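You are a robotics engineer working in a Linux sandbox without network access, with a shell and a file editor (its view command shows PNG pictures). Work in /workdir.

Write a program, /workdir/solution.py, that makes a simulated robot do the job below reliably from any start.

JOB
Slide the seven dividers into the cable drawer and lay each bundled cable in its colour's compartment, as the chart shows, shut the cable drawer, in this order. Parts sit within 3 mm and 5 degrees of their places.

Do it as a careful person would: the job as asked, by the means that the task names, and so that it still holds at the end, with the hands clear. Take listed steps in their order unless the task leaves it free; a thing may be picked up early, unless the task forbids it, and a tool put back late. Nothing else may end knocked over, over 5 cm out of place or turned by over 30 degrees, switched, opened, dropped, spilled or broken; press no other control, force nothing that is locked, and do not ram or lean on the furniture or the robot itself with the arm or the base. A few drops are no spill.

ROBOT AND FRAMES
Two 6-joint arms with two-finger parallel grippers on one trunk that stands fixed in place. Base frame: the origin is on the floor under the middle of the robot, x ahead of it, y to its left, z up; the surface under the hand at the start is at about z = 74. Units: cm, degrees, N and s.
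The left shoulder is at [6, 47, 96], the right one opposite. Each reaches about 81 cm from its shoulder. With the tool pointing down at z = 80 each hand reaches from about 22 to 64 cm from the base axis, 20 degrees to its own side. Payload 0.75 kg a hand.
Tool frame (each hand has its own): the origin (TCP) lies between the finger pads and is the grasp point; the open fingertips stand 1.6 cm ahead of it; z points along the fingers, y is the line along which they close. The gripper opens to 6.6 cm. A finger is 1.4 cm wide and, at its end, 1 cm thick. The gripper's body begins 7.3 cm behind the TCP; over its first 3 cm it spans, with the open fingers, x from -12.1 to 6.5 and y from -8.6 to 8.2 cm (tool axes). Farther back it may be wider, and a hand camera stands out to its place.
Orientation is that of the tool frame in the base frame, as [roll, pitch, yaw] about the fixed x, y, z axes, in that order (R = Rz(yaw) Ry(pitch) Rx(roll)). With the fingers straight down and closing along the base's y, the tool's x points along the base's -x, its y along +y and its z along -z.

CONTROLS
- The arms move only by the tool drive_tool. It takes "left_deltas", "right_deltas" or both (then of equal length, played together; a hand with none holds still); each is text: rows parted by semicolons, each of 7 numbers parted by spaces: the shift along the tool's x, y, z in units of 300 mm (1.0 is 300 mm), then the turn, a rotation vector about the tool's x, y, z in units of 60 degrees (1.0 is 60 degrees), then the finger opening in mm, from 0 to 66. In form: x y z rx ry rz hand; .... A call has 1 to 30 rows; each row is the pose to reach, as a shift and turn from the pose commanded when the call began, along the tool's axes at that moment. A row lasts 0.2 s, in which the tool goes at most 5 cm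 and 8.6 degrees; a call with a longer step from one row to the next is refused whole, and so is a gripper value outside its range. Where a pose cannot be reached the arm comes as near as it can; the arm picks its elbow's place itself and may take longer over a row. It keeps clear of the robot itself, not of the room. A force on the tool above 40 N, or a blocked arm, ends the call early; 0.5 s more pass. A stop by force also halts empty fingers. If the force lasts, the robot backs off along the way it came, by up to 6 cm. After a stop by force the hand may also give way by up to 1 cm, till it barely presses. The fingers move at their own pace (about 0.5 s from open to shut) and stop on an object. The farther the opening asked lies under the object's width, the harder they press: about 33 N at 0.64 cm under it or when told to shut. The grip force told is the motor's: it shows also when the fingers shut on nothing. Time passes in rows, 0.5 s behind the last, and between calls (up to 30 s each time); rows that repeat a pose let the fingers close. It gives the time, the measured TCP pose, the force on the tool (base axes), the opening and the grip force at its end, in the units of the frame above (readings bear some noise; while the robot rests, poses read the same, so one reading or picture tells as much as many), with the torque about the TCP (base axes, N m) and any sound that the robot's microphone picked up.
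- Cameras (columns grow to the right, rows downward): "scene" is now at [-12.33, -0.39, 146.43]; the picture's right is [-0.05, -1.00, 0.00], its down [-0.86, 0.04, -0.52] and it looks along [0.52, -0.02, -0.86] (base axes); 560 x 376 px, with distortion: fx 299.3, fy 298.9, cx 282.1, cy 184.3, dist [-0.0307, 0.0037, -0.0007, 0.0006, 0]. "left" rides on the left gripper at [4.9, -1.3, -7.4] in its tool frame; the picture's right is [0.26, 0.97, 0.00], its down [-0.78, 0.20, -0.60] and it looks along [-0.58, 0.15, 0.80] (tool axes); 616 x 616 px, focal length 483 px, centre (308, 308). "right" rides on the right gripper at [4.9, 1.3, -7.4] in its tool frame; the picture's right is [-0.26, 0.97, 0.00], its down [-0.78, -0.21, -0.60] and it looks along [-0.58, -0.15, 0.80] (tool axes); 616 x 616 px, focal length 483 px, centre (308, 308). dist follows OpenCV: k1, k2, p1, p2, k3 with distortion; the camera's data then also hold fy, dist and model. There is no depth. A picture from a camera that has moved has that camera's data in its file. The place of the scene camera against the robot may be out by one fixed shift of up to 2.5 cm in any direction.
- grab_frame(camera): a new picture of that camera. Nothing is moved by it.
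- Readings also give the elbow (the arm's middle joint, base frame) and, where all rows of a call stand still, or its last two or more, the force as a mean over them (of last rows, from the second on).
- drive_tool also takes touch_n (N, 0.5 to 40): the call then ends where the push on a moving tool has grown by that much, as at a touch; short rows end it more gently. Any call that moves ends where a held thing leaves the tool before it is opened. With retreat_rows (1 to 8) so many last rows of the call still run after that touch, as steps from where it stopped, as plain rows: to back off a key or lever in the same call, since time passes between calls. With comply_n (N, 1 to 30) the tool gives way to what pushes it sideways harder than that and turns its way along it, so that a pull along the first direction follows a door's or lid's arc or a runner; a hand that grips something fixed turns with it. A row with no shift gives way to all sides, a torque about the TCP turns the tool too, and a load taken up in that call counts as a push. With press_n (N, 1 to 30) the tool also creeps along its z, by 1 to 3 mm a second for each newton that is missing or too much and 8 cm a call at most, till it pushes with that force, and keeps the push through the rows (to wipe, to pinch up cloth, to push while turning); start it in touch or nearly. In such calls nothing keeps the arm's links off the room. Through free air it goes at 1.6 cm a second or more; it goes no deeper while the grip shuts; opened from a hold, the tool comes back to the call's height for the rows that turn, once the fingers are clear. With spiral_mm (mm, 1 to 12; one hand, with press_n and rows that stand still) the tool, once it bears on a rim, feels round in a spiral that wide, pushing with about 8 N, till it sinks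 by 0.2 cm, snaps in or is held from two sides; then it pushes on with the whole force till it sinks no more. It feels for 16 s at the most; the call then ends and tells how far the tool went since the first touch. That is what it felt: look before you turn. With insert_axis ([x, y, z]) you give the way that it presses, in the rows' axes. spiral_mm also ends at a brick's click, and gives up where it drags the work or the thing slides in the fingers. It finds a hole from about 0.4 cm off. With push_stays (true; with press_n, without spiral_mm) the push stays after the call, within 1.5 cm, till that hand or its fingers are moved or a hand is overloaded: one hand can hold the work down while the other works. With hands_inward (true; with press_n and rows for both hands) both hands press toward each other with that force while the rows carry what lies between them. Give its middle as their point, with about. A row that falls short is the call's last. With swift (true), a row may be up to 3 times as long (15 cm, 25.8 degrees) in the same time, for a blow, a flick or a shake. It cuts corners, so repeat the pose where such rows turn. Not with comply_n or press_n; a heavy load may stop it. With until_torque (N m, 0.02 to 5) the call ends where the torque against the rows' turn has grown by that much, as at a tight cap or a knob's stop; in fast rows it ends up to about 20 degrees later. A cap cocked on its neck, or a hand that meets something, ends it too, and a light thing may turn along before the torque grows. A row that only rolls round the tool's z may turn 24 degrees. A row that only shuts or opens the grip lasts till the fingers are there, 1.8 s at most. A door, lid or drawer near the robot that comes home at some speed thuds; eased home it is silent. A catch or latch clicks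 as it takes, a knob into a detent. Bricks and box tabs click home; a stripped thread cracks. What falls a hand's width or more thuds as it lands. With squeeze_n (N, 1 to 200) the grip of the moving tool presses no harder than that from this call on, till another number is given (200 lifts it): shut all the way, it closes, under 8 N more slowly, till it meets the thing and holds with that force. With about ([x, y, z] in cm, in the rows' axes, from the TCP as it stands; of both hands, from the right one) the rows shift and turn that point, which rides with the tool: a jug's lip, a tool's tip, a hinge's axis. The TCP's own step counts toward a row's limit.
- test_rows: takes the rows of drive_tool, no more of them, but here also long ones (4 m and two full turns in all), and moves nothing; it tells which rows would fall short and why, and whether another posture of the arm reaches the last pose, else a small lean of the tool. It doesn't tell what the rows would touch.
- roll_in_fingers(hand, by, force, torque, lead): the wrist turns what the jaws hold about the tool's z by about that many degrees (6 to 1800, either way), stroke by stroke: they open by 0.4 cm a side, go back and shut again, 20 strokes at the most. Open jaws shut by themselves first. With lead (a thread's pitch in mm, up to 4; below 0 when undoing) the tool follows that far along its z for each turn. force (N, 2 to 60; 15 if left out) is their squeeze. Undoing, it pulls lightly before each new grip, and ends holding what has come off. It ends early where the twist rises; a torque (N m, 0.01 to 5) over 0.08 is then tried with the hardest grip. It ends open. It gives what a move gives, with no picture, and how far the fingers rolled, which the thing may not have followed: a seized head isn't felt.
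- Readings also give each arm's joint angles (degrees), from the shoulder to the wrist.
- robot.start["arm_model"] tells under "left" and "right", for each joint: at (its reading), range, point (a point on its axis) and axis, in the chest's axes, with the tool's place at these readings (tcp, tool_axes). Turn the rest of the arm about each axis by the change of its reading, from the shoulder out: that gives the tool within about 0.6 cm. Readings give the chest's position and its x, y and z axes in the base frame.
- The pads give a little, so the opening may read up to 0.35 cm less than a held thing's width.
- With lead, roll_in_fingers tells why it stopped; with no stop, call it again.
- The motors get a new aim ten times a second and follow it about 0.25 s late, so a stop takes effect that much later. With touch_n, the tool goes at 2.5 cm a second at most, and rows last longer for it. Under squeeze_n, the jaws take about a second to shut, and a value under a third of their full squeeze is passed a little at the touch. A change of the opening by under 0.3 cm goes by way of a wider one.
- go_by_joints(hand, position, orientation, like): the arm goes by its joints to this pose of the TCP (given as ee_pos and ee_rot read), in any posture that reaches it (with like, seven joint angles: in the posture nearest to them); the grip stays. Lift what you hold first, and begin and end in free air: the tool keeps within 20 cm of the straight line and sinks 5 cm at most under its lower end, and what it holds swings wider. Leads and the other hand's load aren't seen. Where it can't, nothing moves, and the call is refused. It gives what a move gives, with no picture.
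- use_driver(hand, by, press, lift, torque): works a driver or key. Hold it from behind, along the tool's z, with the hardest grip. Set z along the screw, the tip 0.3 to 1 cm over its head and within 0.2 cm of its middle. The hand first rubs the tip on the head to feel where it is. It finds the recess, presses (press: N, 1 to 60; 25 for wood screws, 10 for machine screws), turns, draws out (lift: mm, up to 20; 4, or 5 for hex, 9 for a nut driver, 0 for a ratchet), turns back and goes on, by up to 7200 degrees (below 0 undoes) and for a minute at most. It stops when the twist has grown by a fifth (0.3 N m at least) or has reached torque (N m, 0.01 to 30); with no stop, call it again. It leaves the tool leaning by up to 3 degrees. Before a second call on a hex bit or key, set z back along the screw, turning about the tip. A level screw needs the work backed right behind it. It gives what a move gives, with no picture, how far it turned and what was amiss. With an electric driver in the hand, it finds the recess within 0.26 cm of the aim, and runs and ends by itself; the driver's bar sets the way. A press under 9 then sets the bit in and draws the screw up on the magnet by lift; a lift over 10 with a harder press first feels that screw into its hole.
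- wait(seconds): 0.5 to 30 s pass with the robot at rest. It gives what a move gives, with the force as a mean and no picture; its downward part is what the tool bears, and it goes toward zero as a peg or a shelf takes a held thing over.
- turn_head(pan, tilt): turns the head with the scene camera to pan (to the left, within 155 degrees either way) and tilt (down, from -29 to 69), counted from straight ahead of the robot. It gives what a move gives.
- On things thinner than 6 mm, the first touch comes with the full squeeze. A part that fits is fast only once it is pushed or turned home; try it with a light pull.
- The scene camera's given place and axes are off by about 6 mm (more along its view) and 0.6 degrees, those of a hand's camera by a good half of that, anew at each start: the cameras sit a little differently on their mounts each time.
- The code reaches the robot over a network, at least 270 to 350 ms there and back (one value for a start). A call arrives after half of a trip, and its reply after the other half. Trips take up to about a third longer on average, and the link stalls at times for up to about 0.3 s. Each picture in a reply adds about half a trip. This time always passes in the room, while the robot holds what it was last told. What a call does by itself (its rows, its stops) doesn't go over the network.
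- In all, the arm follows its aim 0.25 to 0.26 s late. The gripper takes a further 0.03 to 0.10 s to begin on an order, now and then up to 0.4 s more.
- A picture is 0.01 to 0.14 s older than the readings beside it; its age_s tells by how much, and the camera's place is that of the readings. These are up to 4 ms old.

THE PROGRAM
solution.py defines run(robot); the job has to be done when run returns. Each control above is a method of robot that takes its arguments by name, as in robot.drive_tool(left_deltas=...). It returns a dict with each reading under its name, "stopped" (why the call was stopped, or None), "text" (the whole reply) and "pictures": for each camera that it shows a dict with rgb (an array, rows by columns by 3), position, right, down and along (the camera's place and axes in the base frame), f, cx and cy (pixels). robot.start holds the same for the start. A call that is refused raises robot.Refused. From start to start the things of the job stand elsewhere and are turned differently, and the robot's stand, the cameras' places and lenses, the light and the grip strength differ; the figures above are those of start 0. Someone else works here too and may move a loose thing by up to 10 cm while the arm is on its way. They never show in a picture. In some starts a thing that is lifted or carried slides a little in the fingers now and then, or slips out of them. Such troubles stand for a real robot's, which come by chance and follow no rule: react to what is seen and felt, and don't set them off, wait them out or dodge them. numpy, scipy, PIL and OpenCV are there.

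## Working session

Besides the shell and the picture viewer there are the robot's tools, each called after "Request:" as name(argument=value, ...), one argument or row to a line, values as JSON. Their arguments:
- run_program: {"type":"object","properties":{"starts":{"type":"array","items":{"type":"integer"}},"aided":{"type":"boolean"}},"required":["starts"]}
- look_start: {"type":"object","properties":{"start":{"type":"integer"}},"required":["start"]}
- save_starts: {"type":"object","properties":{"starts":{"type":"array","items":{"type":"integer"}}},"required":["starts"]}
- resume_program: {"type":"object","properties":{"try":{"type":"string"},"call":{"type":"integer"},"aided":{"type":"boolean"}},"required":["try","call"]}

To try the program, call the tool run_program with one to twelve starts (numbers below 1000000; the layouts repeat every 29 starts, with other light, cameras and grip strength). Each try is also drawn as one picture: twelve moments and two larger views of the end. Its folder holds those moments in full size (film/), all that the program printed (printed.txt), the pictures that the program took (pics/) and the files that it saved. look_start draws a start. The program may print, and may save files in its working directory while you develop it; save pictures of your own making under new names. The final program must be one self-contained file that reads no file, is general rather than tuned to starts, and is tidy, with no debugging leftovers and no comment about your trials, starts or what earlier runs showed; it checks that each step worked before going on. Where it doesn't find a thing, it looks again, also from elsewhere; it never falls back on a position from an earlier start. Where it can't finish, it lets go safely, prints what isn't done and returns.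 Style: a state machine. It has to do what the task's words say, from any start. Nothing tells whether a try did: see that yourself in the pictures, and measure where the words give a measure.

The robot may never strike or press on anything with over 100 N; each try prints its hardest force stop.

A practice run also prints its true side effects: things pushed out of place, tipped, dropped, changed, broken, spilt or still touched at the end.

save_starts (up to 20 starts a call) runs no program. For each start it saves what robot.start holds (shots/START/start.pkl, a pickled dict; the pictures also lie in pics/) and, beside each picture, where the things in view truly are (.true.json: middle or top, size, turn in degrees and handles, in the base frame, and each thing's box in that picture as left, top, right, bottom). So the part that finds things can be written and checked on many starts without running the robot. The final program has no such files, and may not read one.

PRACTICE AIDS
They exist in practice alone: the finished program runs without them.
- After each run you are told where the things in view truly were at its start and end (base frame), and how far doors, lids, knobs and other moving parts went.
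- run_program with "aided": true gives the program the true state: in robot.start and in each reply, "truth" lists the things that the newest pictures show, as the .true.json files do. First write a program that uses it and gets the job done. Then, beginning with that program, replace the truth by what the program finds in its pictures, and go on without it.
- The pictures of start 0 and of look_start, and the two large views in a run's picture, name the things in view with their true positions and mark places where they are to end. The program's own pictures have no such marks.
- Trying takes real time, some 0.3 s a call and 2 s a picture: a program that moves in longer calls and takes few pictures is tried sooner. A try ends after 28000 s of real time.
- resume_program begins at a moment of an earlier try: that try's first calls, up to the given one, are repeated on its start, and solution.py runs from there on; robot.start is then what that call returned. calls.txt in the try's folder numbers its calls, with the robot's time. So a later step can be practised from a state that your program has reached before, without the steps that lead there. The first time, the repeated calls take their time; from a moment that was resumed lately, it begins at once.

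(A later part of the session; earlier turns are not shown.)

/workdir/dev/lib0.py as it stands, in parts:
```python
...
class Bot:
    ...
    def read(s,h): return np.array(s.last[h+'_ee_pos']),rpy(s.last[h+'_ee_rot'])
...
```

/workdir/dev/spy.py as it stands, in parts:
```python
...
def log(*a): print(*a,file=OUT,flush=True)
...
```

Request:
run_program(
  starts=[0,1,2,3,4,5,6,7],
  aided=true,
)

```text
start 0: the program ran to its end; ended at 739 s after 312 calls; force stops 0; side effects: none; picture: runs/019_start0/film.png
truly, at the start (base frame, cm): divider middle [35.3, -31.3, 76.6], turned -68.0 degrees; divider middle [36.5, -34.1, 76.6], turned -68.0 degrees; divider middle [37.7, -37.0, 76.6], turned -68.0 degrees; divider middle [38.9, -39.9, 76.6], turned -68.0 degrees; divider middle [40.1, -42.7, 76.6], turned -68.0 degrees; divider middle [41.2, -45.6, 76.6], turned -68.0 degrees; divider middle [42.4, -48.4, 76.6], turned -68.0 degrees; bundled cable middle [43.8, -2.3, 75.1], turned 103.0 degrees; bundled cable middle [37.0, -24.3, 75.1], turned 7.0 degrees; bundled cable middle [33.8, 38.1, 75.1], turned -102.0 degrees; bundled cable middle [36.1, -15.2, 75.1], turned 168.0 degrees; bundled cable middle [36.0, 8.8, 75.1], turned -168.0 degrees; bundled cable middle [42.5, 22.7, 75.1], turned -152.0 degrees; bundled cable middle [29.9, -2.6, 75.1], turned -70.0 degrees; bundled cable middle [45.7, 41.1, 75.1], turned 167.0 degrees; cable drawer middle [53.4, -6.5, 77.1], slid to 17.0 (shut 0.0, open 17.0)
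truly, at the end (base frame, cm): divider middle [55.2, -0.4, 77.8], turned -90.0 degrees; divider middle [55.2, -6.4, 77.8], turned -90.0 degrees; divider middle [55.2, -12.4, 77.8], turned -90.0 degrees; divider middle [55.2, 11.5, 77.8], turned 90.0 degrees; divider middle [55.2, 5.5, 77.8], turned 90.0 degrees; divider middle [55.2, -18.5, 77.8], turned -90.0 degrees; divider middle [55.2, -24.5, 77.8], turned -90.0 degrees; bundled cable middle [43.8, -2.3, 75.1], turned 103.0 degrees; bundled cable middle [37.0, -24.3, 75.1], turned 7.0 degrees; bundled cable middle [53.3, 2.4, 76.9], turned -175.0 degrees; bundled cable middle [36.1, -15.2, 75.1], turned 168.0 degrees; bundled cable middle [36.0, 8.8, 75.1], turned -168.0 degrees; bundled cable middle [42.5, 22.7, 75.1], turned -152.0 degrees; bundled cable middle [29.9, -2.6, 75.1], turned -70.0 degrees; bundled cable middle [45.7, 41.1, 75.1], turned 167.0 degrees; cable drawer middle [53.4, -6.5, 77.1], slid to 17.0 (shut 0.0, open 17.0)
truly, parts that move: cable drawer slides from 0 (shut) to 170 (open) mm: 170 at the start, 170 to 170 on the way, 170 at the end
check_cable: the black cable does not lie in its compartment
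take_cable: the black cable is not where it was
survey: not everything is in sight
survey: not everything is in sight
take_cable: the black cable is not where it was
survey: not everything is in sight
survey: not everything is in sight
survey: not everything is in sight
Not done: the white cable, the grey cable, the black cable, the blue cable, the green cable, the yellow cable, the pink cable, the red cable, shutting the drawer

start 1: the program ran to its end; ended at 422 s after 197 calls; force stops 0; side effects: none; picture: runs/019_start1/film.png
truly, at the start (base frame, cm): divider middle [40.6, -40.8, 76.6], turned -114.0 degrees; divider middle [39.4, -43.6, 76.6], turned -114.0 degrees; divider middle [38.1, -46.4, 76.6], turned -114.0 degrees; divider middle [36.9, -49.3, 76.6], turned -114.0 degrees; divider middle [35.6, -52.1, 76.6], turned -114.0 degrees; divider middle [34.4, -54.9, 76.6], turned -114.0 degrees; divider middle [33.1, -57.8, 76.6], turned -114.0 degrees; bundled cable middle [31.6, -6.9, 75.1], turned -160.0 degrees; bundled cable middle [34.1, -33.4, 75.1], turned 179.0 degrees; bundled cable middle [39.0, 34.7, 75.1], turned -146.0 degrees; bundled cable middle [28.8, -16.8, 75.1], turned -90.0 degrees; bundled cable middle [43.7, -5.5, 75.1], turned -101.0 degrees; bundled cable middle [34.8, 21.2, 75.1], turned -93.0 degrees; bundled cable middle [37.7, -15.0, 75.1], turned -173.0 degrees; bundled cable middle [27.4, 7.4, 75.1], turned 71.0 degrees; cable drawer middle [53.4, -16.5, 77.1], slid to 17.0 (shut 0.0, open 17.0)
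truly, at the end (base frame, cm): divider middle [55.2, 1.5, 77.8], turned -90.0 degrees; divider middle [55.2, -4.5, 77.8], turned -90.0 degrees; divider middle [55.3, -10.5, 77.8], turned -90.0 degrees; divider middle [55.3, -16.5, 77.8], turned -90.0 degrees; divider middle [55.2, -22.5, 77.8], turned -90.0 degrees; divider middle [55.3, -28.5, 77.8], turned -90.0 degrees; divider middle [32.9, -58.0, 76.6], turned -115.0 degrees; bundled cable middle [31.6, -6.9, 75.1], turned -160.0 degrees; bundled cable middle [34.1, -33.4, 75.1], turned 179.0 degrees; bundled cable middle [39.0, 34.7, 75.1], turned -146.0 degrees; bundled cable middle [28.8, -16.8, 75.1], turned -90.0 degrees; bundled cable middle [43.7, -5.5, 75.1], turned -101.0 degrees; bundled cable middle [34.8, 21.2, 75.1], turned -93.0 degrees; bundled cable middle [37.7, -15.0, 75.1], turned -173.0 degrees; bundled cable middle [27.4, 7.4, 75.1], turned 71.0 degrees; cable drawer middle [53.4, -16.5, 77.1], slid to 16.97 (shut 0.0, open 17.0)
truly, parts that move: cable drawer slides from 0 (shut) to 170 (open) mm: 170 at the start, 169.7 to 170 on the way, 169.7 at the end
take_divider: the next divider is out of reach
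take_divider: the next divider is out of reach
take_divider: the next divider is out of reach
take_divider: the next divider is out of reach
take_divider: the next divider is out of reach
take_divider: the next divider is out of reach
take_divider: the next divider is out of reach
take_divider: the next divider is out of reach
Not done: the divider of groove 7, the white cable, the grey cable, the black cable, the blue cable, the green cable, the yellow cable, the pink cable, the red cable, shutting the drawer

start 2: the program ran to its end; ended at 476 s after 219 calls; force stops 0; side effects: none; picture: runs/019_start2/film.png
truly, at the start (base frame, cm): divider middle [36.4, -31.4, 76.6], turned -82.0 degrees; divider middle [36.8, -34.5, 76.6], turned -82.0 degrees; divider middle [37.3, -37.5, 76.6], turned -82.0 degrees; divider middle [37.8, -40.6, 76.6], turned -82.0 degrees; divider middle [38.2, -43.7, 76.6], turned -82.0 degrees; divider middle [38.7, -46.7, 76.6], turned -82.0 degrees; divider middle [39.1, -49.8, 76.6], turned -82.0 degrees; bundled cable middle [38.7, -5.6, 75.1], turned -167.0 degrees; bundled cable middle [38.6, -21.6, 75.1], turned -17.0 degrees; bundled cable middle [38.3, 29.7, 75.1], turned 7.0 degrees; bundled cable middle [35.4, -11.5, 75.1], turned -177.0 degrees; bundled cable middle [40.2, 5.5, 75.1], turned -21.0 degrees; bundled cable middle [29.2, 12.8, 75.1], turned 82.0 degrees; bundled cable middle [39.7, 18.7, 75.1], turned -58.0 degrees; bundled cable middle [45.2, 40.2, 75.1], turned 158.0 degrees; cable drawer middle [53.4, -6.5, 77.1], slid to 17.0 (shut 0.0, open 17.0)
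truly, at the end (base frame, cm): divider middle [33.1, -28.2, 74.2], turned 91.0 degrees; divider middle [55.2, -6.5, 77.8], turned -90.0 degrees; divider middle [55.3, -12.5, 77.8], turned -90.0 degrees; divider middle [55.2, -18.5, 77.8], turned -90.0 degrees; divider middle [55.2, -24.5, 77.8], turned -90.0 degrees; divider middle [55.3, 11.5, 77.8], turned 90.0 degrees; bundled cable middle [38.7, -5.6, 75.1], turned -167.0 degrees; bundled cable middle [38.6, -21.6, 75.1], turned -17.0 degrees; bundled cable middle [38.3, 29.7, 75.1], turned 7.0 degrees; bundled cable middle [35.4, -11.5, 75.1], turned -177.0 degrees; bundled cable middle [40.2, 5.5, 75.1], turned -21.0 degrees; bundled cable middle [29.2, 12.8, 75.1], turned 82.0 degrees; bundled cable middle [39.7, 18.7, 75.1], turned -58.0 degrees; bundled cable middle [45.2, 40.2, 75.1], turned 158.0 degrees; cable drawer middle [53.4, -6.5, 77.1], slid to 16.96 (shut 0.0, open 17.0); slotted block middle [37.9, -40.9, 74.9], turned -83.0 degrees
truly, parts that move: cable drawer slides from 0 (shut) to 170 (open) mm: 170 at the start, 169.6 to 170 on the way, 169.6 at the end
fit_divider: the right hand lost what it held
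take_divider: no divider is left in the rack
take_divider: no divider is left in the rack
take_divider: no divider is left in the rack
take_divider: no divider is left in the rack
take_divider: no divider is left in the rack
take_divider: no divider is left in the rack
take_divider: no divider is left in the rack
Not done: the divider of groove 2, the white cable, the grey cable, the black cable, the blue cable, the green cable, the yellow cable, the pink cable, the red cable, shutting the drawer

start 3: the program ran to its end; ended at 443 s after 217 calls; force stops 0; side effects: divider is still touched; picture: runs/019_start3/film.png
truly, at the start (base frame, cm): divider middle [38.2, -16.9, 76.6], turned -81.0 degrees; divider middle [38.6, -19.9, 76.6], turned -81.0 degrees; divider middle [39.1, -23.0, 76.6], turned -81.0 degrees; divider middle [39.6, -26.1, 76.6], turned -81.0 degrees; divider middle [40.0, -29.1, 76.6], turned -81.0 degrees; divider middle [40.5, -32.2, 76.6], turned -81.0 degrees; divider middle [41.0, -35.3, 76.6], turned -81.0 degrees; bundled cable middle [40.1, 3.8, 75.1], turned -90.0 degrees; bundled cable middle [43.0, -10.2, 75.1], turned -2.0 degrees; bundled cable middle [40.2, 54.4, 75.1], turned -166.0 degrees; bundled cable middle [30.7, -5.8, 75.1], turned -84.0 degrees; bundled cable middle [46.2, 17.8, 75.1], turned 0.0 degrees; bundled cable middle [38.9, 40.3, 75.1], turned -14.0 degrees; bundled cable middle [33.8, 16.6, 75.1], turned 176.0 degrees; bundled cable middle [43.3, 30.2, 75.1], turned -36.0 degrees; cable drawer middle [58.4, 8.5, 77.1], slid to 17.0 (shut 0.0, open 17.0)
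truly, at the end (base frame, cm): divider middle [60.2, 26.5, 77.8], turned 90.0 degrees; divider middle [59.2, 21.8, 78.9], turned -180.0 degrees; divider middle [24.4, 44.4, 102.0], turned 92.0 degrees; divider middle [39.6, -26.1, 76.6], turned -81.0 degrees; divider middle [40.0, -29.2, 76.6], turned -81.0 degrees; divider middle [40.5, -32.3, 76.6], turned -81.0 degrees; divider middle [41.0, -35.3, 76.6], turned -81.0 degrees; bundled cable middle [40.1, 3.8, 75.1], turned -90.0 degrees; bundled cable middle [43.0, -10.2, 75.1], turned -2.0 degrees; bundled cable middle [40.2, 54.4, 75.1], turned -166.0 degrees; bundled cable middle [30.7, -5.8, 75.1], turned -84.0 degrees; bundled cable middle [46.2, 17.8, 75.1], turned 0.0 degrees; bundled cable middle [38.9, 40.3, 75.1], turned -14.0 degrees; bundled cable middle [33.8, 16.6, 75.1], turned 176.0 degrees; bundled cable middle [43.3, 30.2, 75.1], turned -36.0 degrees; cable drawer middle [58.4, 8.5, 77.1], slid to 17.0 (shut 0.0, open 17.0)
truly, parts that move: cable drawer slides from 0 (shut) to 170 (open) mm: 170 at the start, 169.4 to 170 on the way, 170 at the end
check_divider: the divider does not sit in its groove
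fit_divider: the divider does not enter its groove
fit_divider: the left arm cannot get there
fit_divider: the left arm cannot get there
fit_divider: the left arm cannot get there
fit_divider: the left arm cannot get there
fit_divider: the left arm cannot get there
fit_divider: the left arm cannot get there
Not done: the divider of groove 2, the divider of groove 3, the divider of groove 4, the divider of groove 5, the divider of groove 6, the divider of groove 7, the white cable, the grey cable, the black cable, the blue cable, the green cable, the yellow cable, the pink cable, the red cable, shutting the drawer

start 4: the program ran to its end; ended at 487 s after 228 calls; force stops 0; side effects: none; picture: runs/019_start4/film.png
truly, at the start (base frame, cm): divider middle [36.8, -29.1, 76.6], turned -83.0 degrees; divider middle [37.2, -32.2, 76.6], turned -83.0 degrees; divider middle [37.6, -35.2, 76.6], turned -83.0 degrees; divider middle [37.9, -38.3, 76.6], turned -83.0 degrees; divider middle [38.3, -41.4, 76.6], turned -83.0 degrees; divider middle [38.7, -44.5, 76.6], turned -83.0 degrees; divider middle [39.1, -47.5, 76.6], turned -83.0 degrees; bundled cable middle [44.4, -12.8, 75.1], turned 176.0 degrees; bundled cable middle [49.3, -25.7, 75.1], turned 94.0 degrees; bundled cable middle [45.3, 37.5, 75.1], turned -130.0 degrees; bundled cable middle [36.5, -21.9, 75.1], turned 172.0 degrees; bundled cable middle [38.4, 12.3, 75.1], turned 44.0 degrees; bundled cable middle [35.3, 24.1, 75.1], turned -1.0 degrees; bundled cable middle [38.8, -4.4, 75.1], turned -163.0 degrees; bundled cable middle [49.5, 7.6, 75.1], turned 91.0 degrees; cable drawer middle [58.4, -11.5, 77.1], slid to 17.0 (shut 0.0, open 17.0)
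truly, at the end (base frame, cm): divider middle [60.2, -5.5, 77.8], turned -90.0 degrees; divider middle [60.1, 6.5, 77.8], turned 90.0 degrees; divider middle [60.2, -11.4, 77.8], turned -90.0 degrees; divider middle [60.2, -17.4, 77.8], turned -90.0 degrees; divider middle [60.3, -23.4, 77.8], turned -90.0 degrees; divider middle [60.2, -29.5, 77.8], turned -90.0 degrees; divider middle [39.0, -47.3, 76.6], turned -83.0 degrees; bundled cable middle [44.4, -12.8, 75.1], turned 176.0 degrees; bundled cable middle [49.3, -25.7, 75.1], turned 94.0 degrees; bundled cable middle [45.3, 37.5, 75.1], turned -130.0 degrees; bundled cable middle [36.5, -21.9, 75.1], turned 172.0 degrees; bundled cable middle [38.4, 12.3, 75.1], turned 44.0 degrees; bundled cable middle [35.3, 24.1, 75.1], turned -1.0 degrees; bundled cable middle [38.8, -4.4, 75.1], turned -163.0 degrees; bundled cable middle [49.5, 7.6, 75.1], turned 91.0 degrees; cable drawer middle [58.4, -11.5, 77.1], slid to 17.0 (shut 0.0, open 17.0)
truly, parts that move: cable drawer slides from 0 (shut) to 170 (open) mm: 170 at the start, 169.8 to 170 on the way, 170 at the end
take_divider: the right arm cannot get there
take_divider: the next divider is out of reach
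take_divider: the next divider is out of reach
take_divider: the next divider is out of reach
take_divider: the next divider is out of reach
take_divider: the next divider is out of reach
take_divider: the next divider is out of reach
take_divider: the next divider is out of reach
Not done: the divider of groove 2, the white cable, the grey cable, the black cable, the blue cable, the green cable, the yellow cable, the pink cable, the red cable, shutting the drawer

start 5: the program ran to its end; ended at 651 s after 284 calls; force stops 0; side effects: none; picture: runs/019_start5/film.png
truly, at the start (base frame, cm): divider middle [41.2, -15.8, 76.6], turned -103.0 degrees; divider middle [40.5, -18.9, 76.6], turned -103.0 degrees; divider middle [39.8, -21.9, 76.6], turned -103.0 degrees; divider middle [39.1, -24.9, 76.6], turned -103.0 degrees; divider middle [38.5, -27.9, 76.6], turned -103.0 degrees; divider middle [37.8, -31.0, 76.6], turned -103.0 degrees; divider middle [37.1, -34.0, 76.6], turned -103.0 degrees; bundled cable middle [46.1, 7.8, 75.1], turned 8.0 degrees; bundled cable middle [36.7, -6.5, 75.1], turned -162.0 degrees; bundled cable middle [34.9, 39.3, 75.1], turned 136.0 degrees; bundled cable middle [34.9, 8.4, 75.1], turned 109.0 degrees; bundled cable middle [41.3, 22.8, 75.1], turned 3.0 degrees; bundled cable middle [49.3, 44.4, 75.1], turned 14.0 degrees; bundled cable middle [45.6, 15.4, 75.1], turned -169.0 degrees; bundled cable middle [43.0, 29.1, 75.1], turned -15.0 degrees; cable drawer middle [58.4, 8.5, 77.1], slid to 17.0 (shut 0.0, open 17.0)
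truly, at the end (base frame, cm): divider middle [60.3, 26.5, 77.8], turned 90.0 degrees; divider middle [60.3, 20.5, 77.8], turned 90.0 degrees; divider middle [60.3, 14.5, 77.8], turned 90.0 degrees; divider middle [37.9, -24.5, 76.6], turned -101.0 degrees; divider middle [60.3, 8.5, 77.8], turned 90.0 degrees; divider middle [60.3, 2.5, 77.8], turned 90.0 degrees; divider middle [60.3, -3.5, 77.8], turned -90.0 degrees; bundled cable middle [46.1, 7.8, 75.1], turned 8.0 degrees; bundled cable middle [36.7, -6.5, 75.1], turned -162.0 degrees; bundled cable middle [34.9, 39.3, 75.1], turned 136.0 degrees; bundled cable middle [34.9, 8.4, 75.1], turned 109.0 degrees; bundled cable middle [41.3, 22.8, 75.1], turned 3.0 degrees; bundled cable middle [49.3, 44.4, 75.1], turned 14.0 degrees; bundled cable middle [45.6, 15.4, 75.1], turned -169.0 degrees; bundled cable middle [43.0, 29.1, 75.1], turned -15.0 degrees; cable drawer middle [58.4, 8.5, 77.1], slid to 16.98 (shut 0.0, open 17.0)
truly, parts that move: cable drawer slides from 0 (shut) to 170 (open) mm: 170 at the start, 168.4 to 170 on the way, 169.8 at the end
take_divider: the right hand lost what it held
take_divider: no divider is left in the rack
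take_divider: no divider is left in the rack
take_divider: no divider is left in the rack
take_divider: no divider is left in the rack
take_divider: no divider is left in the rack
take_divider: no divider is left in the rack
take_divider: no divider is left in the rack
Not done: the divider of groove 7, the white cable, the grey cable, the black cable, the blue cable, the green cable, the yellow cable, the pink cable, the red cable, shutting the drawer

start 6: the program ran to its end; ended at 353 s after 155 calls; force stops 0; side effects: divider is still touched; picture: runs/019_start6/film.png
truly, at the start (base frame, cm): divider middle [38.3, -15.4, 76.6], turned -82.0 degrees; divider middle [38.7, -18.5, 76.6], turned -82.0 degrees; divider middle [39.1, -21.6, 76.6], turned -82.0 degrees; divider middle [39.5, -24.7, 76.6], turned -82.0 degrees; divider middle [39.9, -27.7, 76.6], turned -82.0 degrees; divider middle [40.3, -30.8, 76.6], turned -82.0 degrees; divider middle [40.8, -33.9, 76.6], turned -82.0 degrees; bundled cable middle [34.0, 19.4, 75.1], turned -154.0 degrees; bundled cable middle [38.8, -7.5, 75.1], turned 24.0 degrees; bundled cable middle [46.4, 42.0, 75.1], turned 85.0 degrees; bundled cable middle [46.3, 7.9, 75.1], turned 163.0 degrees; bundled cable middle [33.4, 51.0, 75.1], turned 111.0 degrees; bundled cable middle [35.4, 36.7, 75.1], turned 149.0 degrees; bundled cable middle [43.6, 18.7, 75.1], turned -97.0 degrees; bundled cable middle [49.5, 28.2, 75.1], turned -88.0 degrees; cable drawer middle [58.4, 8.5, 77.1], slid to 17.0 (shut 0.0, open 17.0)
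truly, at the end (base frame, cm): divider middle [60.1, 26.5, 77.8], turned 90.0 degrees; divider middle [60.2, 20.5, 77.8], turned 90.0 degrees; divider middle [22.3, 44.4, 102.2], turned 91.0 degrees; divider middle [39.5, -24.7, 76.6], turned -82.0 degrees; divider middle [39.9, -27.7, 76.6], turned -82.0 degrees; divider middle [40.3, -30.8, 76.6], turned -82.0 degrees; divider middle [40.7, -33.9, 76.6], turned -82.0 degrees; bundled cable middle [34.0, 19.4, 75.1], turned -154.0 degrees; bundled cable middle [38.8, -7.5, 75.1], turned 24.0 degrees; bundled cable middle [46.4, 42.0, 75.1], turned 85.0 degrees; bundled cable middle [46.3, 7.9, 75.1], turned 163.0 degrees; bundled cable middle [33.4, 51.0, 75.1], turned 111.0 degrees; bundled cable middle [35.4, 36.7, 75.1], turned 149.0 degrees; bundled cable middle [43.6, 18.7, 75.1], turned -97.0 degrees; bundled cable middle [49.5, 28.2, 75.1], turned -88.0 degrees; cable drawer middle [58.4, 8.5, 77.1], slid to 17.0 (shut 0.0, open 17.0)
truly, parts that move: cable drawer slides from 0 (shut) to 170 (open) mm: 170 at the start, 170 to 170 on the way, 170 at the end
fit_divider: the divider cannot be made out in the fingers
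fit_divider: the left arm cannot get there
fit_divider: the left arm cannot get there
fit_divider: the left arm cannot get there
fit_divider: the left arm cannot get there
fit_divider: the left arm cannot get there
fit_divider: the left arm cannot get there
fit_divider: the left arm cannot get there
Not done: the divider of groove 3, the divider of groove 4, the divider of groove 5, the divider of groove 6, the divider of groove 7, the white cable, the grey cable, the black cable, the blue cable, the green cable, the yellow cable, the pink cable, the red cable, shutting the drawer

start 7: the program ran to its end; ended at 473 s after 229 calls; force stops 1, the hardest at 40 N; side effects: divider is still touched; picture: runs/019_start7/film.png
truly, at the start (base frame, cm): divider middle [34.9, -30.5, 76.6], turned -81.0 degrees; divider middle [35.5, -33.6, 76.6], turned -81.0 degrees; divider middle [36.0, -36.6, 76.6], turned -81.0 degrees; divider middle [36.5, -39.7, 76.6], turned -81.0 degrees; divider middle [37.0, -42.7, 76.6], turned -81.0 degrees; divider middle [37.5, -45.8, 76.6], turned -81.0 degrees; divider middle [38.0, -48.9, 76.6], turned -81.0 degrees; bundled cable middle [38.3, -1.2, 75.1], turned 35.0 degrees; bundled cable middle [31.9, -18.6, 75.1], turned -13.0 degrees; bundled cable middle [34.9, 36.0, 75.1], turned 158.0 degrees; bundled cable middle [43.2, -18.8, 75.1], turned -107.0 degrees; bundled cable middle [36.0, 11.8, 75.1], turned 29.0 degrees; bundled cable middle [34.8, 23.1, 75.1], turned 101.0 degrees; bundled cable middle [27.7, -5.4, 75.1], turned -100.0 degrees; bundled cable middle [54.3, 29.8, 75.1], turned 154.0 degrees; cable drawer middle [53.4, -6.5, 77.1], slid to 17.0 (shut 0.0, open 17.0)
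truly, at the end (base frame, cm): divider middle [57.1, -0.5, 77.8], turned -90.0 degrees; divider middle [57.0, -6.5, 77.8], turned -90.0 degrees; divider middle [57.1, -12.5, 77.8], turned -90.0 degrees; divider middle [57.1, -18.5, 77.8], turned -90.0 degrees; divider middle [57.1, -24.5, 77.8], turned -90.0 degrees; divider middle [21.3, -46.5, 106.9], turned -93.0 degrees; divider middle [37.8, -49.1, 76.6], turned -82.0 degrees; bundled cable middle [38.3, -1.2, 75.1], turned 35.0 degrees; bundled cable middle [31.9, -18.6, 75.1], turned -13.0 degrees; bundled cable middle [34.9, 36.0, 75.1], turned 158.0 degrees; bundled cable middle [43.2, -18.8, 75.1], turned -107.0 degrees; bundled cable middle [36.0, 11.8, 75.1], turned 29.0 degrees; bundled cable middle [34.8, 23.1, 75.1], turned 101.0 degrees; bundled cable middle [27.7, -5.4, 75.1], turned -100.0 degrees; bundled cable middle [54.3, 29.8, 75.1], turned 154.0 degrees; cable drawer middle [55.2, -6.5, 77.1], slid to 15.14 (shut 0.0, open 17.0)
truly, parts that move: cable drawer slides from 0 (shut) to 170 (open) mm: 170 at the start, 151.3 to 170 on the way, 151.4 at the end
check_divider: the divider does not sit in its groove
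fit_divider: the right arm was stopped
fit_divider: the right arm cannot get there
fit_divider: the right arm cannot get there
fit_divider: the right arm cannot get there
fit_divider: the right arm cannot get there
fit_divider: the right arm cannot get there
fit_divider: the right arm cannot get there
Not done: the divider of groove 1, the divider of groove 2, the divider of groove 7, the white cable, the grey cable, the black cable, the blue cable, the green cable, the yellow cable, the pink cable, the red cable, shutting the drawer
```

```bash
cd /workdir; cut -c1-190 runs/019_start3/log.txt | sed -n '/^take_divider/,$p' | head -90
```

```text
take_divider 29 72.6
  rack 0 to 0 [0. 0. 0.] 0.64 true [ 0.26  0.19  0.   -0.18]
  take 34 [ 0.02  0.24  0.03 -0.47  0.04 -0.69] 356 0.92 true [ 0.24 -0.04 -0.03  0.52]
   hand [-0.14  0.11  0.01 -0.24 -0.21 -0.07]
fit_divider 39 100.9
hand_over 39 100.9
     held [ 0.04 -0.01  0.13  0.17 -0.17 -0.47] 244 0.96
  take 44 [ 0.09  0.21  0.   -0.5  -0.14 -0.02] 390 0.82 true [-0.13 -0.05  0.12  0.57]
  take 46 [ 0.11  0.05 -0.02  0.09  0.33  0.05] 341 0.84 true [-0.34  0.01  0.23 -0.47]
   hand [ 0.09  0.13 -0.05  0.02  0.38  0.27]
fit_divider 51 131.1
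     held [-0.11 -0.01  0.49 -0.03 -0.42  0.1 ] 241 0.96
    sight 53 [-8.46 -0.13  8.1 ] [ 6.44 -0.12  8.06] 201 true [-1.1  0.   8.   0.   0.1] F [ 2.2 -2.2  5.2]
     held [ 0.01 -0.    0.02  0.08 -0.18 -0.06] 235 0.94
    sight 55 [-7.43  0.02  6.47] [ 7.47 -0.04  6.28] 186 true [-0.1  0.1  6.2  0.   0.2] F [-9.3  5.6  2.7]
     held [-0.02 -0.01  0.08  0.13 -0.45 -0.04] 233 0.94
    sight 57 [-7.19 -0.24  5.23] [ 7.71 -0.15  5.18] 161 true [0.1 0.  4.9 0.  0.1] F [ 1.5 -2.1  5.1]
     held [-0.02  0.    0.02  0.05 -0.06  0.04] 242 0.97
    sight 59 [-7.36 -0.1   4.94] [ 7.54 -0.13  4.78] None true [0.  0.1 4.5 0.  0.3] F [ 2.  -2.   4.2]
     held [-0.04  0.01  0.01 -0.01  0.06  0.19] 241 0.95
    sight 61 [-7.48 -0.15  2.89] [ 7.42 -0.08  2.88] False true [-0.1  0.1  2.6  0.   0.1] F [ 4.8 -2.3  4.4]
check_divider 64 157.5
  drawer off [ 0.01 -0.04  0.16 -0.16  0.17  0.19] 174
    seat 0 [-7.43 17.97 -0.23] [ 7.46 17.98  0.06] 338 1.0
  DIVIDER 0 left [-0.23  0.06] true [0. 0. 0. 0. 0.]
choose 66 160.2
take_divider 66 160.2
  rack 1 to 1 [ 0.   0.2 -1. ] 0.75 true [ 0.06 -0.03  0.    0.82]
  take 71 [ 0.13 -0.06  0.03 -2.32 -0.18  0.4 ] 336 0.75 true [-0.07  0.04 -0.02  0.42]
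   hand [-0.14  0.07  0.05 -0.02 -0.36 -0.08]
fit_divider 75 184.8
hand_over 75 184.8
     held [-0.05 -0.03  0.07  0.18  0.23 -0.53] 213 0.99
  take 80 [ 0.03  0.07  0.07 -0.12 -0.07  0.17] 407 0.86 true [-0.04  0.04 -0.09  0.47]
  take 82 [ 0.    0.04  0.02  0.13 -0.02 -0.02] 342 0.83 true [-0.04  0.1  -0.11  0.49]
   hand [ 0.11  0.07 -0.1  -0.09  0.27 -0.02]
fit_divider 87 214.1
     held [ 0.08 -0.01  0.07  0.01 -0.11  0.13] 224 0.92
    sight 89 [-8.38 -0.01  7.5 ] [ 6.52 -0.02  7.36] 206 true [0. 6. 0. 0. 0.] F [ 2.1 -3.8  3.8]
     held [ 0.   -0.    0.02  0.04 -0.08 -0.02] 229 0.95
    sight 91 [-7.45 -0.03  6.55] [ 7.45 -0.05  6.37] 195 true [0. 6. 0. 0. 0.] F [-10.5   6.6   1.9]
     held [-0.   -0.    0.01  0.02 -0.04 -0.02] 229 0.94
    sight 93 [-7.29  0.    6.42] [ 7.61 -0.05  6.26] 194 true [0. 6. 0. 0. 0.] F [-2.3  2.5  1.8]
     held [-0.02 -0.01  0.11  0.13 -0.74 -0.04] 222 0.94
    sight 95 [-7.22  0.01  5.13] [7.68 0.03 5.13] 159 true [0.1 0.1 4.9 0.  0.2] F [ 0.8 -2.1  3.5]
     held [ 0.08  0.06  0.14  0.14 -3.64  0.78] 262 0.95
    sight 97 [-7.18 -0.02  2.86] [7.69 0.33 3.85] False true [0.  0.2 3.2 1.  0.9] F [-2.1  0.2  9.5]
     held [-0.02 -0.04  0.05 -0.33 -0.62 -0.52] 240 0.92
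    sight 99 [-9.34  0.59  4.45] [ 5.46 -0.35  5.92] 103 true [ 0.   0.2  4.9 -1.   0. ] F [-0.1 -0.7 -8.7]
     held [ 0.71  0.06 -0.48  2.57  3.21  1.24] 112 0.39
     held [ 1.47  0.1  -0.75  2.33 18.37  1.66] 186 0.62
    sight 101 [-8.   -1.45  6.18] [ 5.91 -0.79  0.89] None true [ 0.4 -1.   4.3  7.   0.2] F [-32.   13.    7.1]
     held [ 0.35 -0.13 -1.07  1.16  4.87 -0.52] 240 0.85
    sight 103 [-5.04 -0.28  6.79] [9.54 0.42 3.79] 196 true [0. 6. 0. 0. 0.] F [ 12.3 -10.3  -6.2]
     held [-0.2  -0.03 -0.47  0.77  1.02 -0.05] 209 0.89
    sight 105 [-7.03  0.49  6.8 ] [7.87 0.66 6.38] 163 true [0. 6. 0. 0. 0.] F [12.4 -6.5 -5.6]
     held [ 0.26 -0.05  0.26 -0.73 -2.79 -0.56] 82 0.73
    sight 107 [-6.56  0.3   6.53] [8.32 0.28 7.19] 157 true [0. 6. 0. 0. 0.] F [ 4.1 -2.6  5.3]
     held [ 1.04  0.08 -0.29 -0.02  2.6   0.59] 225 0.87
    sight 109 [-5.73  0.25  6.8 ] [9.15 0.46 6.07] 174 true [0. 6. 0. 0. 0.] F [ 1.  -0.2 -8.3]
     held [ 1.6  -0.15  0.22 -0.83 -0.91 -1.18] 60 0.66
     held [ 0.81  0.14 -0.55 -0.65 -9.2   1.23] 120 0.86
    sight 111 [-5.09  0.35  5.7 ] [9.56 0.88 8.35] None true [0. 6. 0. 0. 0.] F [13.3 -5.9 -1.9]
     held [ 0.59 -0.02 -0.06  0.36  1.32 -0.21] 100 0.78
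    sight 113 [-6.58  0.55  6.12] [8.31 0.52 5.64] 241 true [0. 6. 0. 0. 0.] F [-1.1 -0.7 -7.7]
     held [ 0.14 -0.01 -0.    0.05 -0.28 -0.09] 105 0.8
    sight 115 [-7.55 -0.2   6.02] [ 7.35 -0.4   6.04] 258 true [0. 6. 0. 0. 0.] F [11.  -8.  -5.2]
     held [ 0.36 -0.04 -0.56  0.59 -7.33 -0.32] 151 0.9
    sight 117 [-6.37  0.41  4.31] [8.46 0.23 5.79] 252 true [0. 6. 0. 0. 0.] F [-9.8  6.4  2.7]
     held [ -0.37   0.     0.6   -0.06 -10.57  -0.01] 152 0.97
    sight 119 [-7.03 -0.    6.11] [ 7.63 -0.11  8.8 ] 271 true [0. 6. 0. 0. 0.] F [ 0.6  0.3 -7.3]
     held [-0.03 -0.03  0.47 -0.68 -7.78 -0.11] 139 0.99
    sight 121 [-6.86  0.2   4.21] [7.91 0.16 6.19] 227 true [0. 6. 0. 0. 0.] F [-10.5   7.3   0.5]
     held [ 0.09  0.01  0.15 -0.12 -2.31  0.09] 133 0.99
    sight 123 [-6.9   0.13  4.77] [8.   0.13 5.22] 178 true [0. 6. 0. 0. 0.] F [-11.3   8.1  -0.4]
     held [-0.13  0.    0.04 -0.02  0.22  0.04] 114 0.91
    sight 125 [-7.99  0.26  2.42] [6.9  0.26 2.14] False true [0. 6. 0. 0. 0.] F [ 2.4 -2.1  3.6]
check_divider 128 285.0
  drawer off [-0.09 -0.02  0.05 -0.07 -0.24  0.01] 217
    seat 1 [-7.5  12.03  1.96] [ 7.39 12.05  1.3 ] 33 0.17
  DIVIDER 1 left None true [ -1.5   1.6   1.2 -90.    2.3]
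  drawer off [ 0.   -0.05  0.02  0.09  0.03  0.18] 232
    seat 1 [-7.4  12.13  0.41] [ 7.49 12.2  -0.07] 48 0.15
  DIVIDER 1 left None true [ -1.5   1.6   1.2 -90.    2.3]
  drawer off [-0.02 -0.05  0.07 -0.02  0.39  0.1 ] 193
    seat 1 [-7.27 11.99  0.87] [ 7.57 11.97  2.24] 6 0.05
  DIVIDER 1 left None true [ -1.5   1.6   1.2 -90.    2.3]
SETBACK check_divider the divider does not sit in its groove 134
recover 134 291.8
survey 136 295.9
```

```bash
cd /workdir && cat > dev/ins.py <<'E'
import sys,re,glob
for f in sorted(sum((glob.glob(f'/workdir/runs/{a}/log.txt') for a in sys.argv[1:]),[])):
    L=open(f).read().split('\n'); cur=[]
    for l in L:
        if l.startswith('    sight'): cur.append(l)
        if l.startswith(('check_divider','SETBACK fit_div')) and cur:
            def p(l):
                v=re.findall(r'\[([^\]]*)\]',l); a=[float(x) for x in v[0].split()]; b=[float(x) for x in v[1].split()]; t=v[2].split() if len(v)>3 else ['']*5
                return f'({a[0]:.2f},{a[1]:+.2f},{a[2]:.1f}|{b[1]:+.2f},{b[2]:.1f} t{t[0]},{t[1]})'
            k=next((i for i,c in enumerate(cur) if 'False' in c),len(cur)-1)
            print(f.split('/')[-2][4:],cur[k].split()[1],len(cur),*map(p,cur[max(0,k-1):k+1]),'' if k==len(cur)-1 else 'CAUGHT'); cur=[]
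E
python3 dev/ins.py '019*'
```

```text
start0 47 5 (-7.32,-0.03,5.0|+0.05,4.8 t0.1,0.) (-7.43,-0.04,2.6|+0.02,2.6 t-0.1,0.) 
start0 69 5 (-7.18,-0.12,5.0|-0.10,4.8 t0.3,-0.1) (-7.55,+0.01,2.8|+0.05,2.6 t0.,0.) 
start0 92 5 (-7.41,-0.14,4.8|-0.08,4.6 t0.,-0.1) (-7.42,-0.06,2.6|+0.05,2.6 t-0.1,0.) 
start0 127 4 (-7.37,-0.09,5.0|-0.04,4.8 t0.,0.1) (-7.48,-0.10,2.7|-0.05,3.0 t-0.1,0.1) 
start0 165 5 (-7.37,-0.06,4.9|-0.09,4.8 t0.1,0.) (-7.47,+0.10,2.7|+0.09,2.5 t0.,0.1) 
start0 190 6 (-7.27,-0.08,4.7|+0.00,4.5 t0.1,0.) (-7.49,-0.04,2.9|+0.01,2.8 t0.,0.) 
start0 220 8 (-7.33,-0.05,4.5|+0.03,4.4 t0.2,0.) (-7.42,+0.02,2.5|+0.02,2.4 t0.,0.) 
start1 51 9 (-7.29,-0.07,5.0|-0.13,4.8 t0.2,0.) (-7.55,-0.06,3.1|-0.02,3.0 t0.,0.) CAUGHT
start1 82 5 (-7.34,-0.09,5.0|-0.04,4.8 t0.1,-0.1) (-7.47,-0.07,2.8|-0.05,2.6 t-0.1,0.) 
start1 102 4 (-7.37,+0.09,5.1|+0.16,4.8 t0.1,0.1) (-7.54,-0.05,2.8|-0.02,2.7 t-0.1,-0.1) 
start1 122 4 (-7.41,+0.02,5.0|+0.10,4.7 t0.,0.) (-7.54,-0.03,2.8|+0.01,2.7 t-0.1,-0.1) 
start1 142 4 (-7.27,-0.06,5.1|-0.10,4.8 t0.1,-0.1) (-7.48,-0.05,2.9|-0.02,2.7 t-0.1,-0.1) 
start1 163 4 (-7.46,-0.14,5.1|-0.08,4.9 t0.1,-0.1) (-7.57,-0.03,2.7|+0.01,2.5 t0.,0.) 
start2 48 6 (-7.21,-0.15,4.9|-0.17,4.8 t0.1,-0.1) (-7.41,-0.08,3.0|-0.03,3.0 t-0.1,0.) 
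start2 85 5 (-7.37,-0.12,5.0|-0.06,4.9 t0.,-0.1) (-7.40,-0.08,3.0|-0.05,3.0 t-0.1,0.) 
start2 106 4 (-7.13,-0.09,5.1|-0.11,5.0 t0.2,-0.1) (-7.40,-0.05,2.9|-0.04,2.8 t-0.1,0.) 
start2 132 6 (-7.41,-0.14,4.8|-0.06,4.7 t0.,-0.1) (-7.41,-0.07,3.0|-0.07,2.9 t0.,0.) 
start2 154 5 (-7.37,-0.07,5.0|-0.05,4.8 t0.1,-0.1) (-7.44,+0.02,2.9|-0.03,2.9 t-0.1,0.) 
start2 189 4 (-7.37,-0.07,5.2|-0.13,5.2 t0.1,0.) (-7.58,-0.09,2.6|-0.06,2.4 t0.,0.1) 
start3 61 5 (-7.36,-0.10,4.9|-0.13,4.8 t0.,0.1) (-7.48,-0.15,2.9|-0.08,2.9 t-0.1,0.1) 
start3 97 19 (-7.22,+0.01,5.1|+0.03,5.1 t0.1,0.1) (-7.18,-0.02,2.9|+0.33,3.9 t0.,0.2) CAUGHT
start3 208 24 (-6.94,-0.32,6.1|-0.32,5.6 t-0.9,1.2) (-6.98,+0.02,6.4|-0.20,5.9 t-1.,1.3) 
start4 48 5 (-7.30,-0.05,5.0|-0.07,4.8 t0.1,-0.1) (-7.46,-0.05,2.9|-0.05,3.0 t-0.1,0.) 
start4 97 14 (-7.35,+0.02,4.8|-0.01,4.6 t0.1,0.1) (-7.50,+0.18,3.7|-0.00,2.7 t0.,0.2) CAUGHT
start4 134 5 (-7.33,+0.05,5.0|+0.06,4.8 t0.1,0.) (-7.48,-0.06,2.8|-0.05,2.6 t-0.1,0.) 
start4 154 4 (-7.42,-0.02,5.0|-0.05,4.7 t0.,0.) (-7.52,-0.03,2.8|-0.01,2.8 t-0.1,0.) 
start4 176 5 (-7.44,-0.09,4.4|-0.16,4.2 t0.1,-0.2) (-7.46,+0.00,2.6|+0.05,2.5 t0.,0.) 
start4 198 4 (-7.22,+0.09,5.3|-0.10,5.1 t0.3,-0.1) (-7.53,+0.06,2.7|-0.04,2.5 t0.,0.) 
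start5 61 5 (-7.46,-0.07,4.9|-0.05,4.7 t0.,0.1) (-7.46,-0.12,2.7|-0.02,2.6 t-0.1,0.1) 
start5 98 4 (-7.24,+0.01,5.0|+0.04,5.0 t0.2,0.) (-7.49,+0.00,2.8|+0.00,2.8 t-0.1,0.) 
start5 136 5 (-7.44,-0.13,5.0|-0.08,4.7 t0.,-0.1) (-7.53,-0.07,2.7|+0.01,2.6 t-0.1,0.) 
start5 189 5 (-7.17,-0.08,5.1|-0.11,5.1 t0.2,-0.1) (-7.53,+0.01,2.8|+0.03,2.6 t0.,0.) 
start5 225 4 (-7.19,-0.03,5.2|+0.04,5.2 t0.2,0.) (-7.51,+0.02,2.7|+0.01,2.9 t0.,0.1) 
start5 248 7 (-7.40,-0.05,4.7|-0.12,4.5 t0.1,-0.1) (-7.42,+0.04,3.4|+0.04,3.5 t0.1,-0.1) CAUGHT
start6 57 4 (-7.33,-0.05,5.0|-0.02,4.8 t0.1,0.1) (-7.48,-0.07,2.8|-0.02,2.7 t0.,0.1) 
start6 94 5 (-7.39,-0.04,5.1|-0.05,5.0 t0.,0.) (-7.46,-0.01,2.8|-0.05,2.7 t-0.1,0.) 
start6 129 12 (-7.45,-0.06,4.7|-0.06,4.6 t0.,0.1) (-7.57,+0.20,4.0|+0.03,2.9 t0.1,0.2) CAUGHT
start7 51 6 (-7.35,+0.12,5.0|+0.12,4.8 t0.1,0.1) (-7.47,-0.07,2.5|-0.04,2.5 t-0.1,0.) 
start7 73 5 (-7.27,+0.09,4.8|+0.04,4.6 t0.2,0.1) (-7.53,-0.08,2.6|-0.07,2.4 t0.,0.) 
start7 97 6 (-7.30,+0.03,5.0|-0.00,4.8 t0.2,0.) (-7.53,-0.02,2.6|+0.00,2.4 t0.,0.) 
start7 119 4 (-7.40,-0.08,4.9|-0.08,4.7 t0.1,-0.1) (-7.52,-0.12,2.7|-0.07,2.5 t0.,0.) 
start7 147 7 (-7.51,-0.15,4.9|-0.07,5.0 t-0.1,-0.1) (-7.54,-0.05,2.8|-0.06,2.7 t-0.1,-0.1) 
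start7 220 14 (-9.46,+0.98,6.7|+1.28,4.8 t1.9,0.) (-9.18,+0.76,8.1|+1.34,4.7 t1.9,0.) 
```

```bash
cd /workdir && for s in 2 5 6 7; do echo "== $s"; cut -c1-170 runs/019_start$s/log.txt | grep -B14 -A1 -m1 SETBACK; done
```

```text
== 2
    sight 46 [-7.21 -0.15  4.87] [ 7.69 -0.17  4.78] 206 true [ 0.1 -0.1  4.6  0.   0. ] F [-10.7 -16.9   1.6]
     held [ 0.03  0.02  0.01  0.28 -0.19  0.24] 222 0.92
    sight 48 [-7.41 -0.08  2.95] [ 7.49 -0.03  2.97] False true [-0.1  0.   2.7  0.   0.1] F [-6.1 -9.8  5.3]
check_divider 51 122.4
  drawer off [-0.08  0.01 -0.02 -0.14 -0.03  0.  ] 197
    seat 2 [-7.43  6.01 -0.05] [7.47 5.97 0.01] 254 0.97
  DIVIDER 2 right [-0.05  0.01] true [-0.1  0.   0.   0.   0. ]
choose 53 124.5
take_divider 53 124.5
  rack 1 to 3 [-0.  -0.2  0. ] 0.77 true [-0.22  0.53  0.    0.21]
  take 57 [-0.03  0.3  -0.01 -0.66 -0.19  0.38] 359 0.91 true [-0.19  0.23  0.02 -0.17]
   hand [ 0.05 -0.1  -0.11  0.18 -0.14 -0.09]
fit_divider 61 143.3
   !! 62 drive_tool 1] stopped in row 8 (right hand): the held thing left the tool; the commanded pose is now the measured one
SETBACK fit_divider the right hand lost what it held 62
recover 62 147.5
== 5
    sight 132 [-7.24 -0.13  5.09] [ 7.66 -0.27  5.07] None true [ 0.1 -0.2  4.9  0.   0.1] F [ 0.8 -1.8  4. ]
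     held [-0.    0.    0.01  0.03 -0.07  0.  ] 210 0.96
    sight 134 [-7.44 -0.13  4.96] [ 7.46 -0.08  4.7 ] 132 true [ 0.  -0.1  4.6  0.   0.3] F [-9.1  8.4  0.6]
     held [-0.04  0.01 -0.03 -0.12  0.33  0.11] 205 0.91
    sight 136 [-7.53 -0.07  2.71] [7.37 0.01 2.58] False true [-0.1  0.   2.5  0.   0. ] F [ 2.3 -1.5  4.1]
check_divider 139 322.1
  drawer off [-0.02 -0.04 -0.    0.11 -0.04  0.09] 223
    seat 2 [-7.45  5.97  0.08] [7.45 5.96 0.08] 240 0.99
  DIVIDER 2 left [0.08 0.08] true [0.1 0.  0.  0.  0. ]
choose 141 324.6
take_divider 141 324.6
  rack 3 to 3 [ 0.  -0.2  1. ] 0.9 true [ 0.11 -0.01  0.   -0.35]
  take 147 [ 0.07  0.37 -0.19 -1.37  0.18  0.41] 381 0.84 true [ 0.04 -0.38  0.18 -0.76]
   hand [-0.14  0.06  0.01 -0.19 -0.19 -0.04]
SETBACK take_divider the right hand lost what it held 152
recover 152 352.8
== 6
    sight 133 [-7.33  0.17  5.04] [7.57 0.18 4.94] None true [0.  0.2 4.8 0.  0.2] F [-8.8  9.3  3.2]
     held [-0.04 -0.01 -0.1   0.48  2.57 -0.55] 176 0.89
    sight 135 [-7.34  0.38  3.91] [7.55 0.06 3.36] False true [ 0.   0.2  3.4 -1.   0.3] F [-5.9  5.9 14.3]
     held [-0.04  0.01 -0.   -0.34  0.13  0.5 ] 182 0.93
    sight 137 [-7.39  0.16  5.36] [7.51 0.4  5.11] 147 true [-0.1  0.3  5.   1.   0. ] F [ 5.2 -4.5 -6.9]
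     held [ 0.   -0.    0.   -0.09 -0.01 -0.  ] 185 0.95
    sight 139 [-7.54 -0.35  5.06] [ 7.35 -0.1   4.81] 135 true [-0.1  0.   4.6  0.   0.2] F [ 2.2 -1.9  3.8]
     held [-0.   -0.   -0.    0.06  0.03  0.03] 184 0.94
    sight 141 [-7.47 -0.12  4.66] [ 7.43 -0.11  4.51] 132 true [ 0.   0.1  4.3 -1.   0.2] F [ 1.7 -3.6  3.3]
     held [ 0.33 -0.13  0.04 -0.24 -0.62 -1.72] 79 0.39
     held [ 0.35 -0.01  0.79 -0.9  17.1  -0.88] 118 0.61
    sight 143 [-7.47 -0.09  5.82] [ 6.75 -0.32  1.39] False true [0.  0.  2.5 0.  0.3] F [-7.3  7.2  6.1]
     held [ 0.16 -0.   -0.26  0.33 -6.33  0.92] 93 0.51
     held [ -0.35   0.12  -0.8    0.48 -15.38   1.84] 91 0.51
SETBACK fit_divider the divider cannot be made out in the fingers 145
recover 145 327.8
== 7
    seat 6 [ -7.55 -18.09   0.34] [  7.35 -18.12   0.38] 244 0.93
  DIVIDER 6 right [0.34 0.38] true [0.1 0.  0.  0.  0. ]
  take 154 [ 0.03  0.31  0.11 -0.9   0.27 -0.46] 136 0.59 true [ 0.08 -0.3  -0.47  0.47]
   hand [-0.13  0.08 -0.07 -0.15 -0.18 -0.05]
  drawer not fitted
    seat 6 [ -7.5  -18.11   0.6 ] [  7.4  -18.2    0.63] 237 0.9
  DIVIDER 6 right [0.6  0.63] true [0.7 0.  0.  0.  0. ]
  take 163 [ 0.    0.32 -0.04 -1.57  0.02 -0.58] 168 0.64 true [ 0.71 -0.29 -0.57  0.58]
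   hand [-0.04  0.16  0.05 -0.27  0.08 -0.1 ]
  drawer not fitted
    seat 6 [ -7.47 -18.17   0.83] [  7.43 -18.2    0.69] 219 0.85
  DIVIDER 6 right [0.83 0.69] true [1.3 0.  0.  0.  0. ]
  take 173 [ 0.    0.36 -0.03 -1.13  0.04 -0.81] 110 0.51 true [ 1.32 -0.33 -0.71  0.81]
   hand [-0.13 -0.07  0.05  0.05 -0.1  -0.25]
SETBACK check_divider the divider does not sit in its groove 179
recover 179 377.5
```

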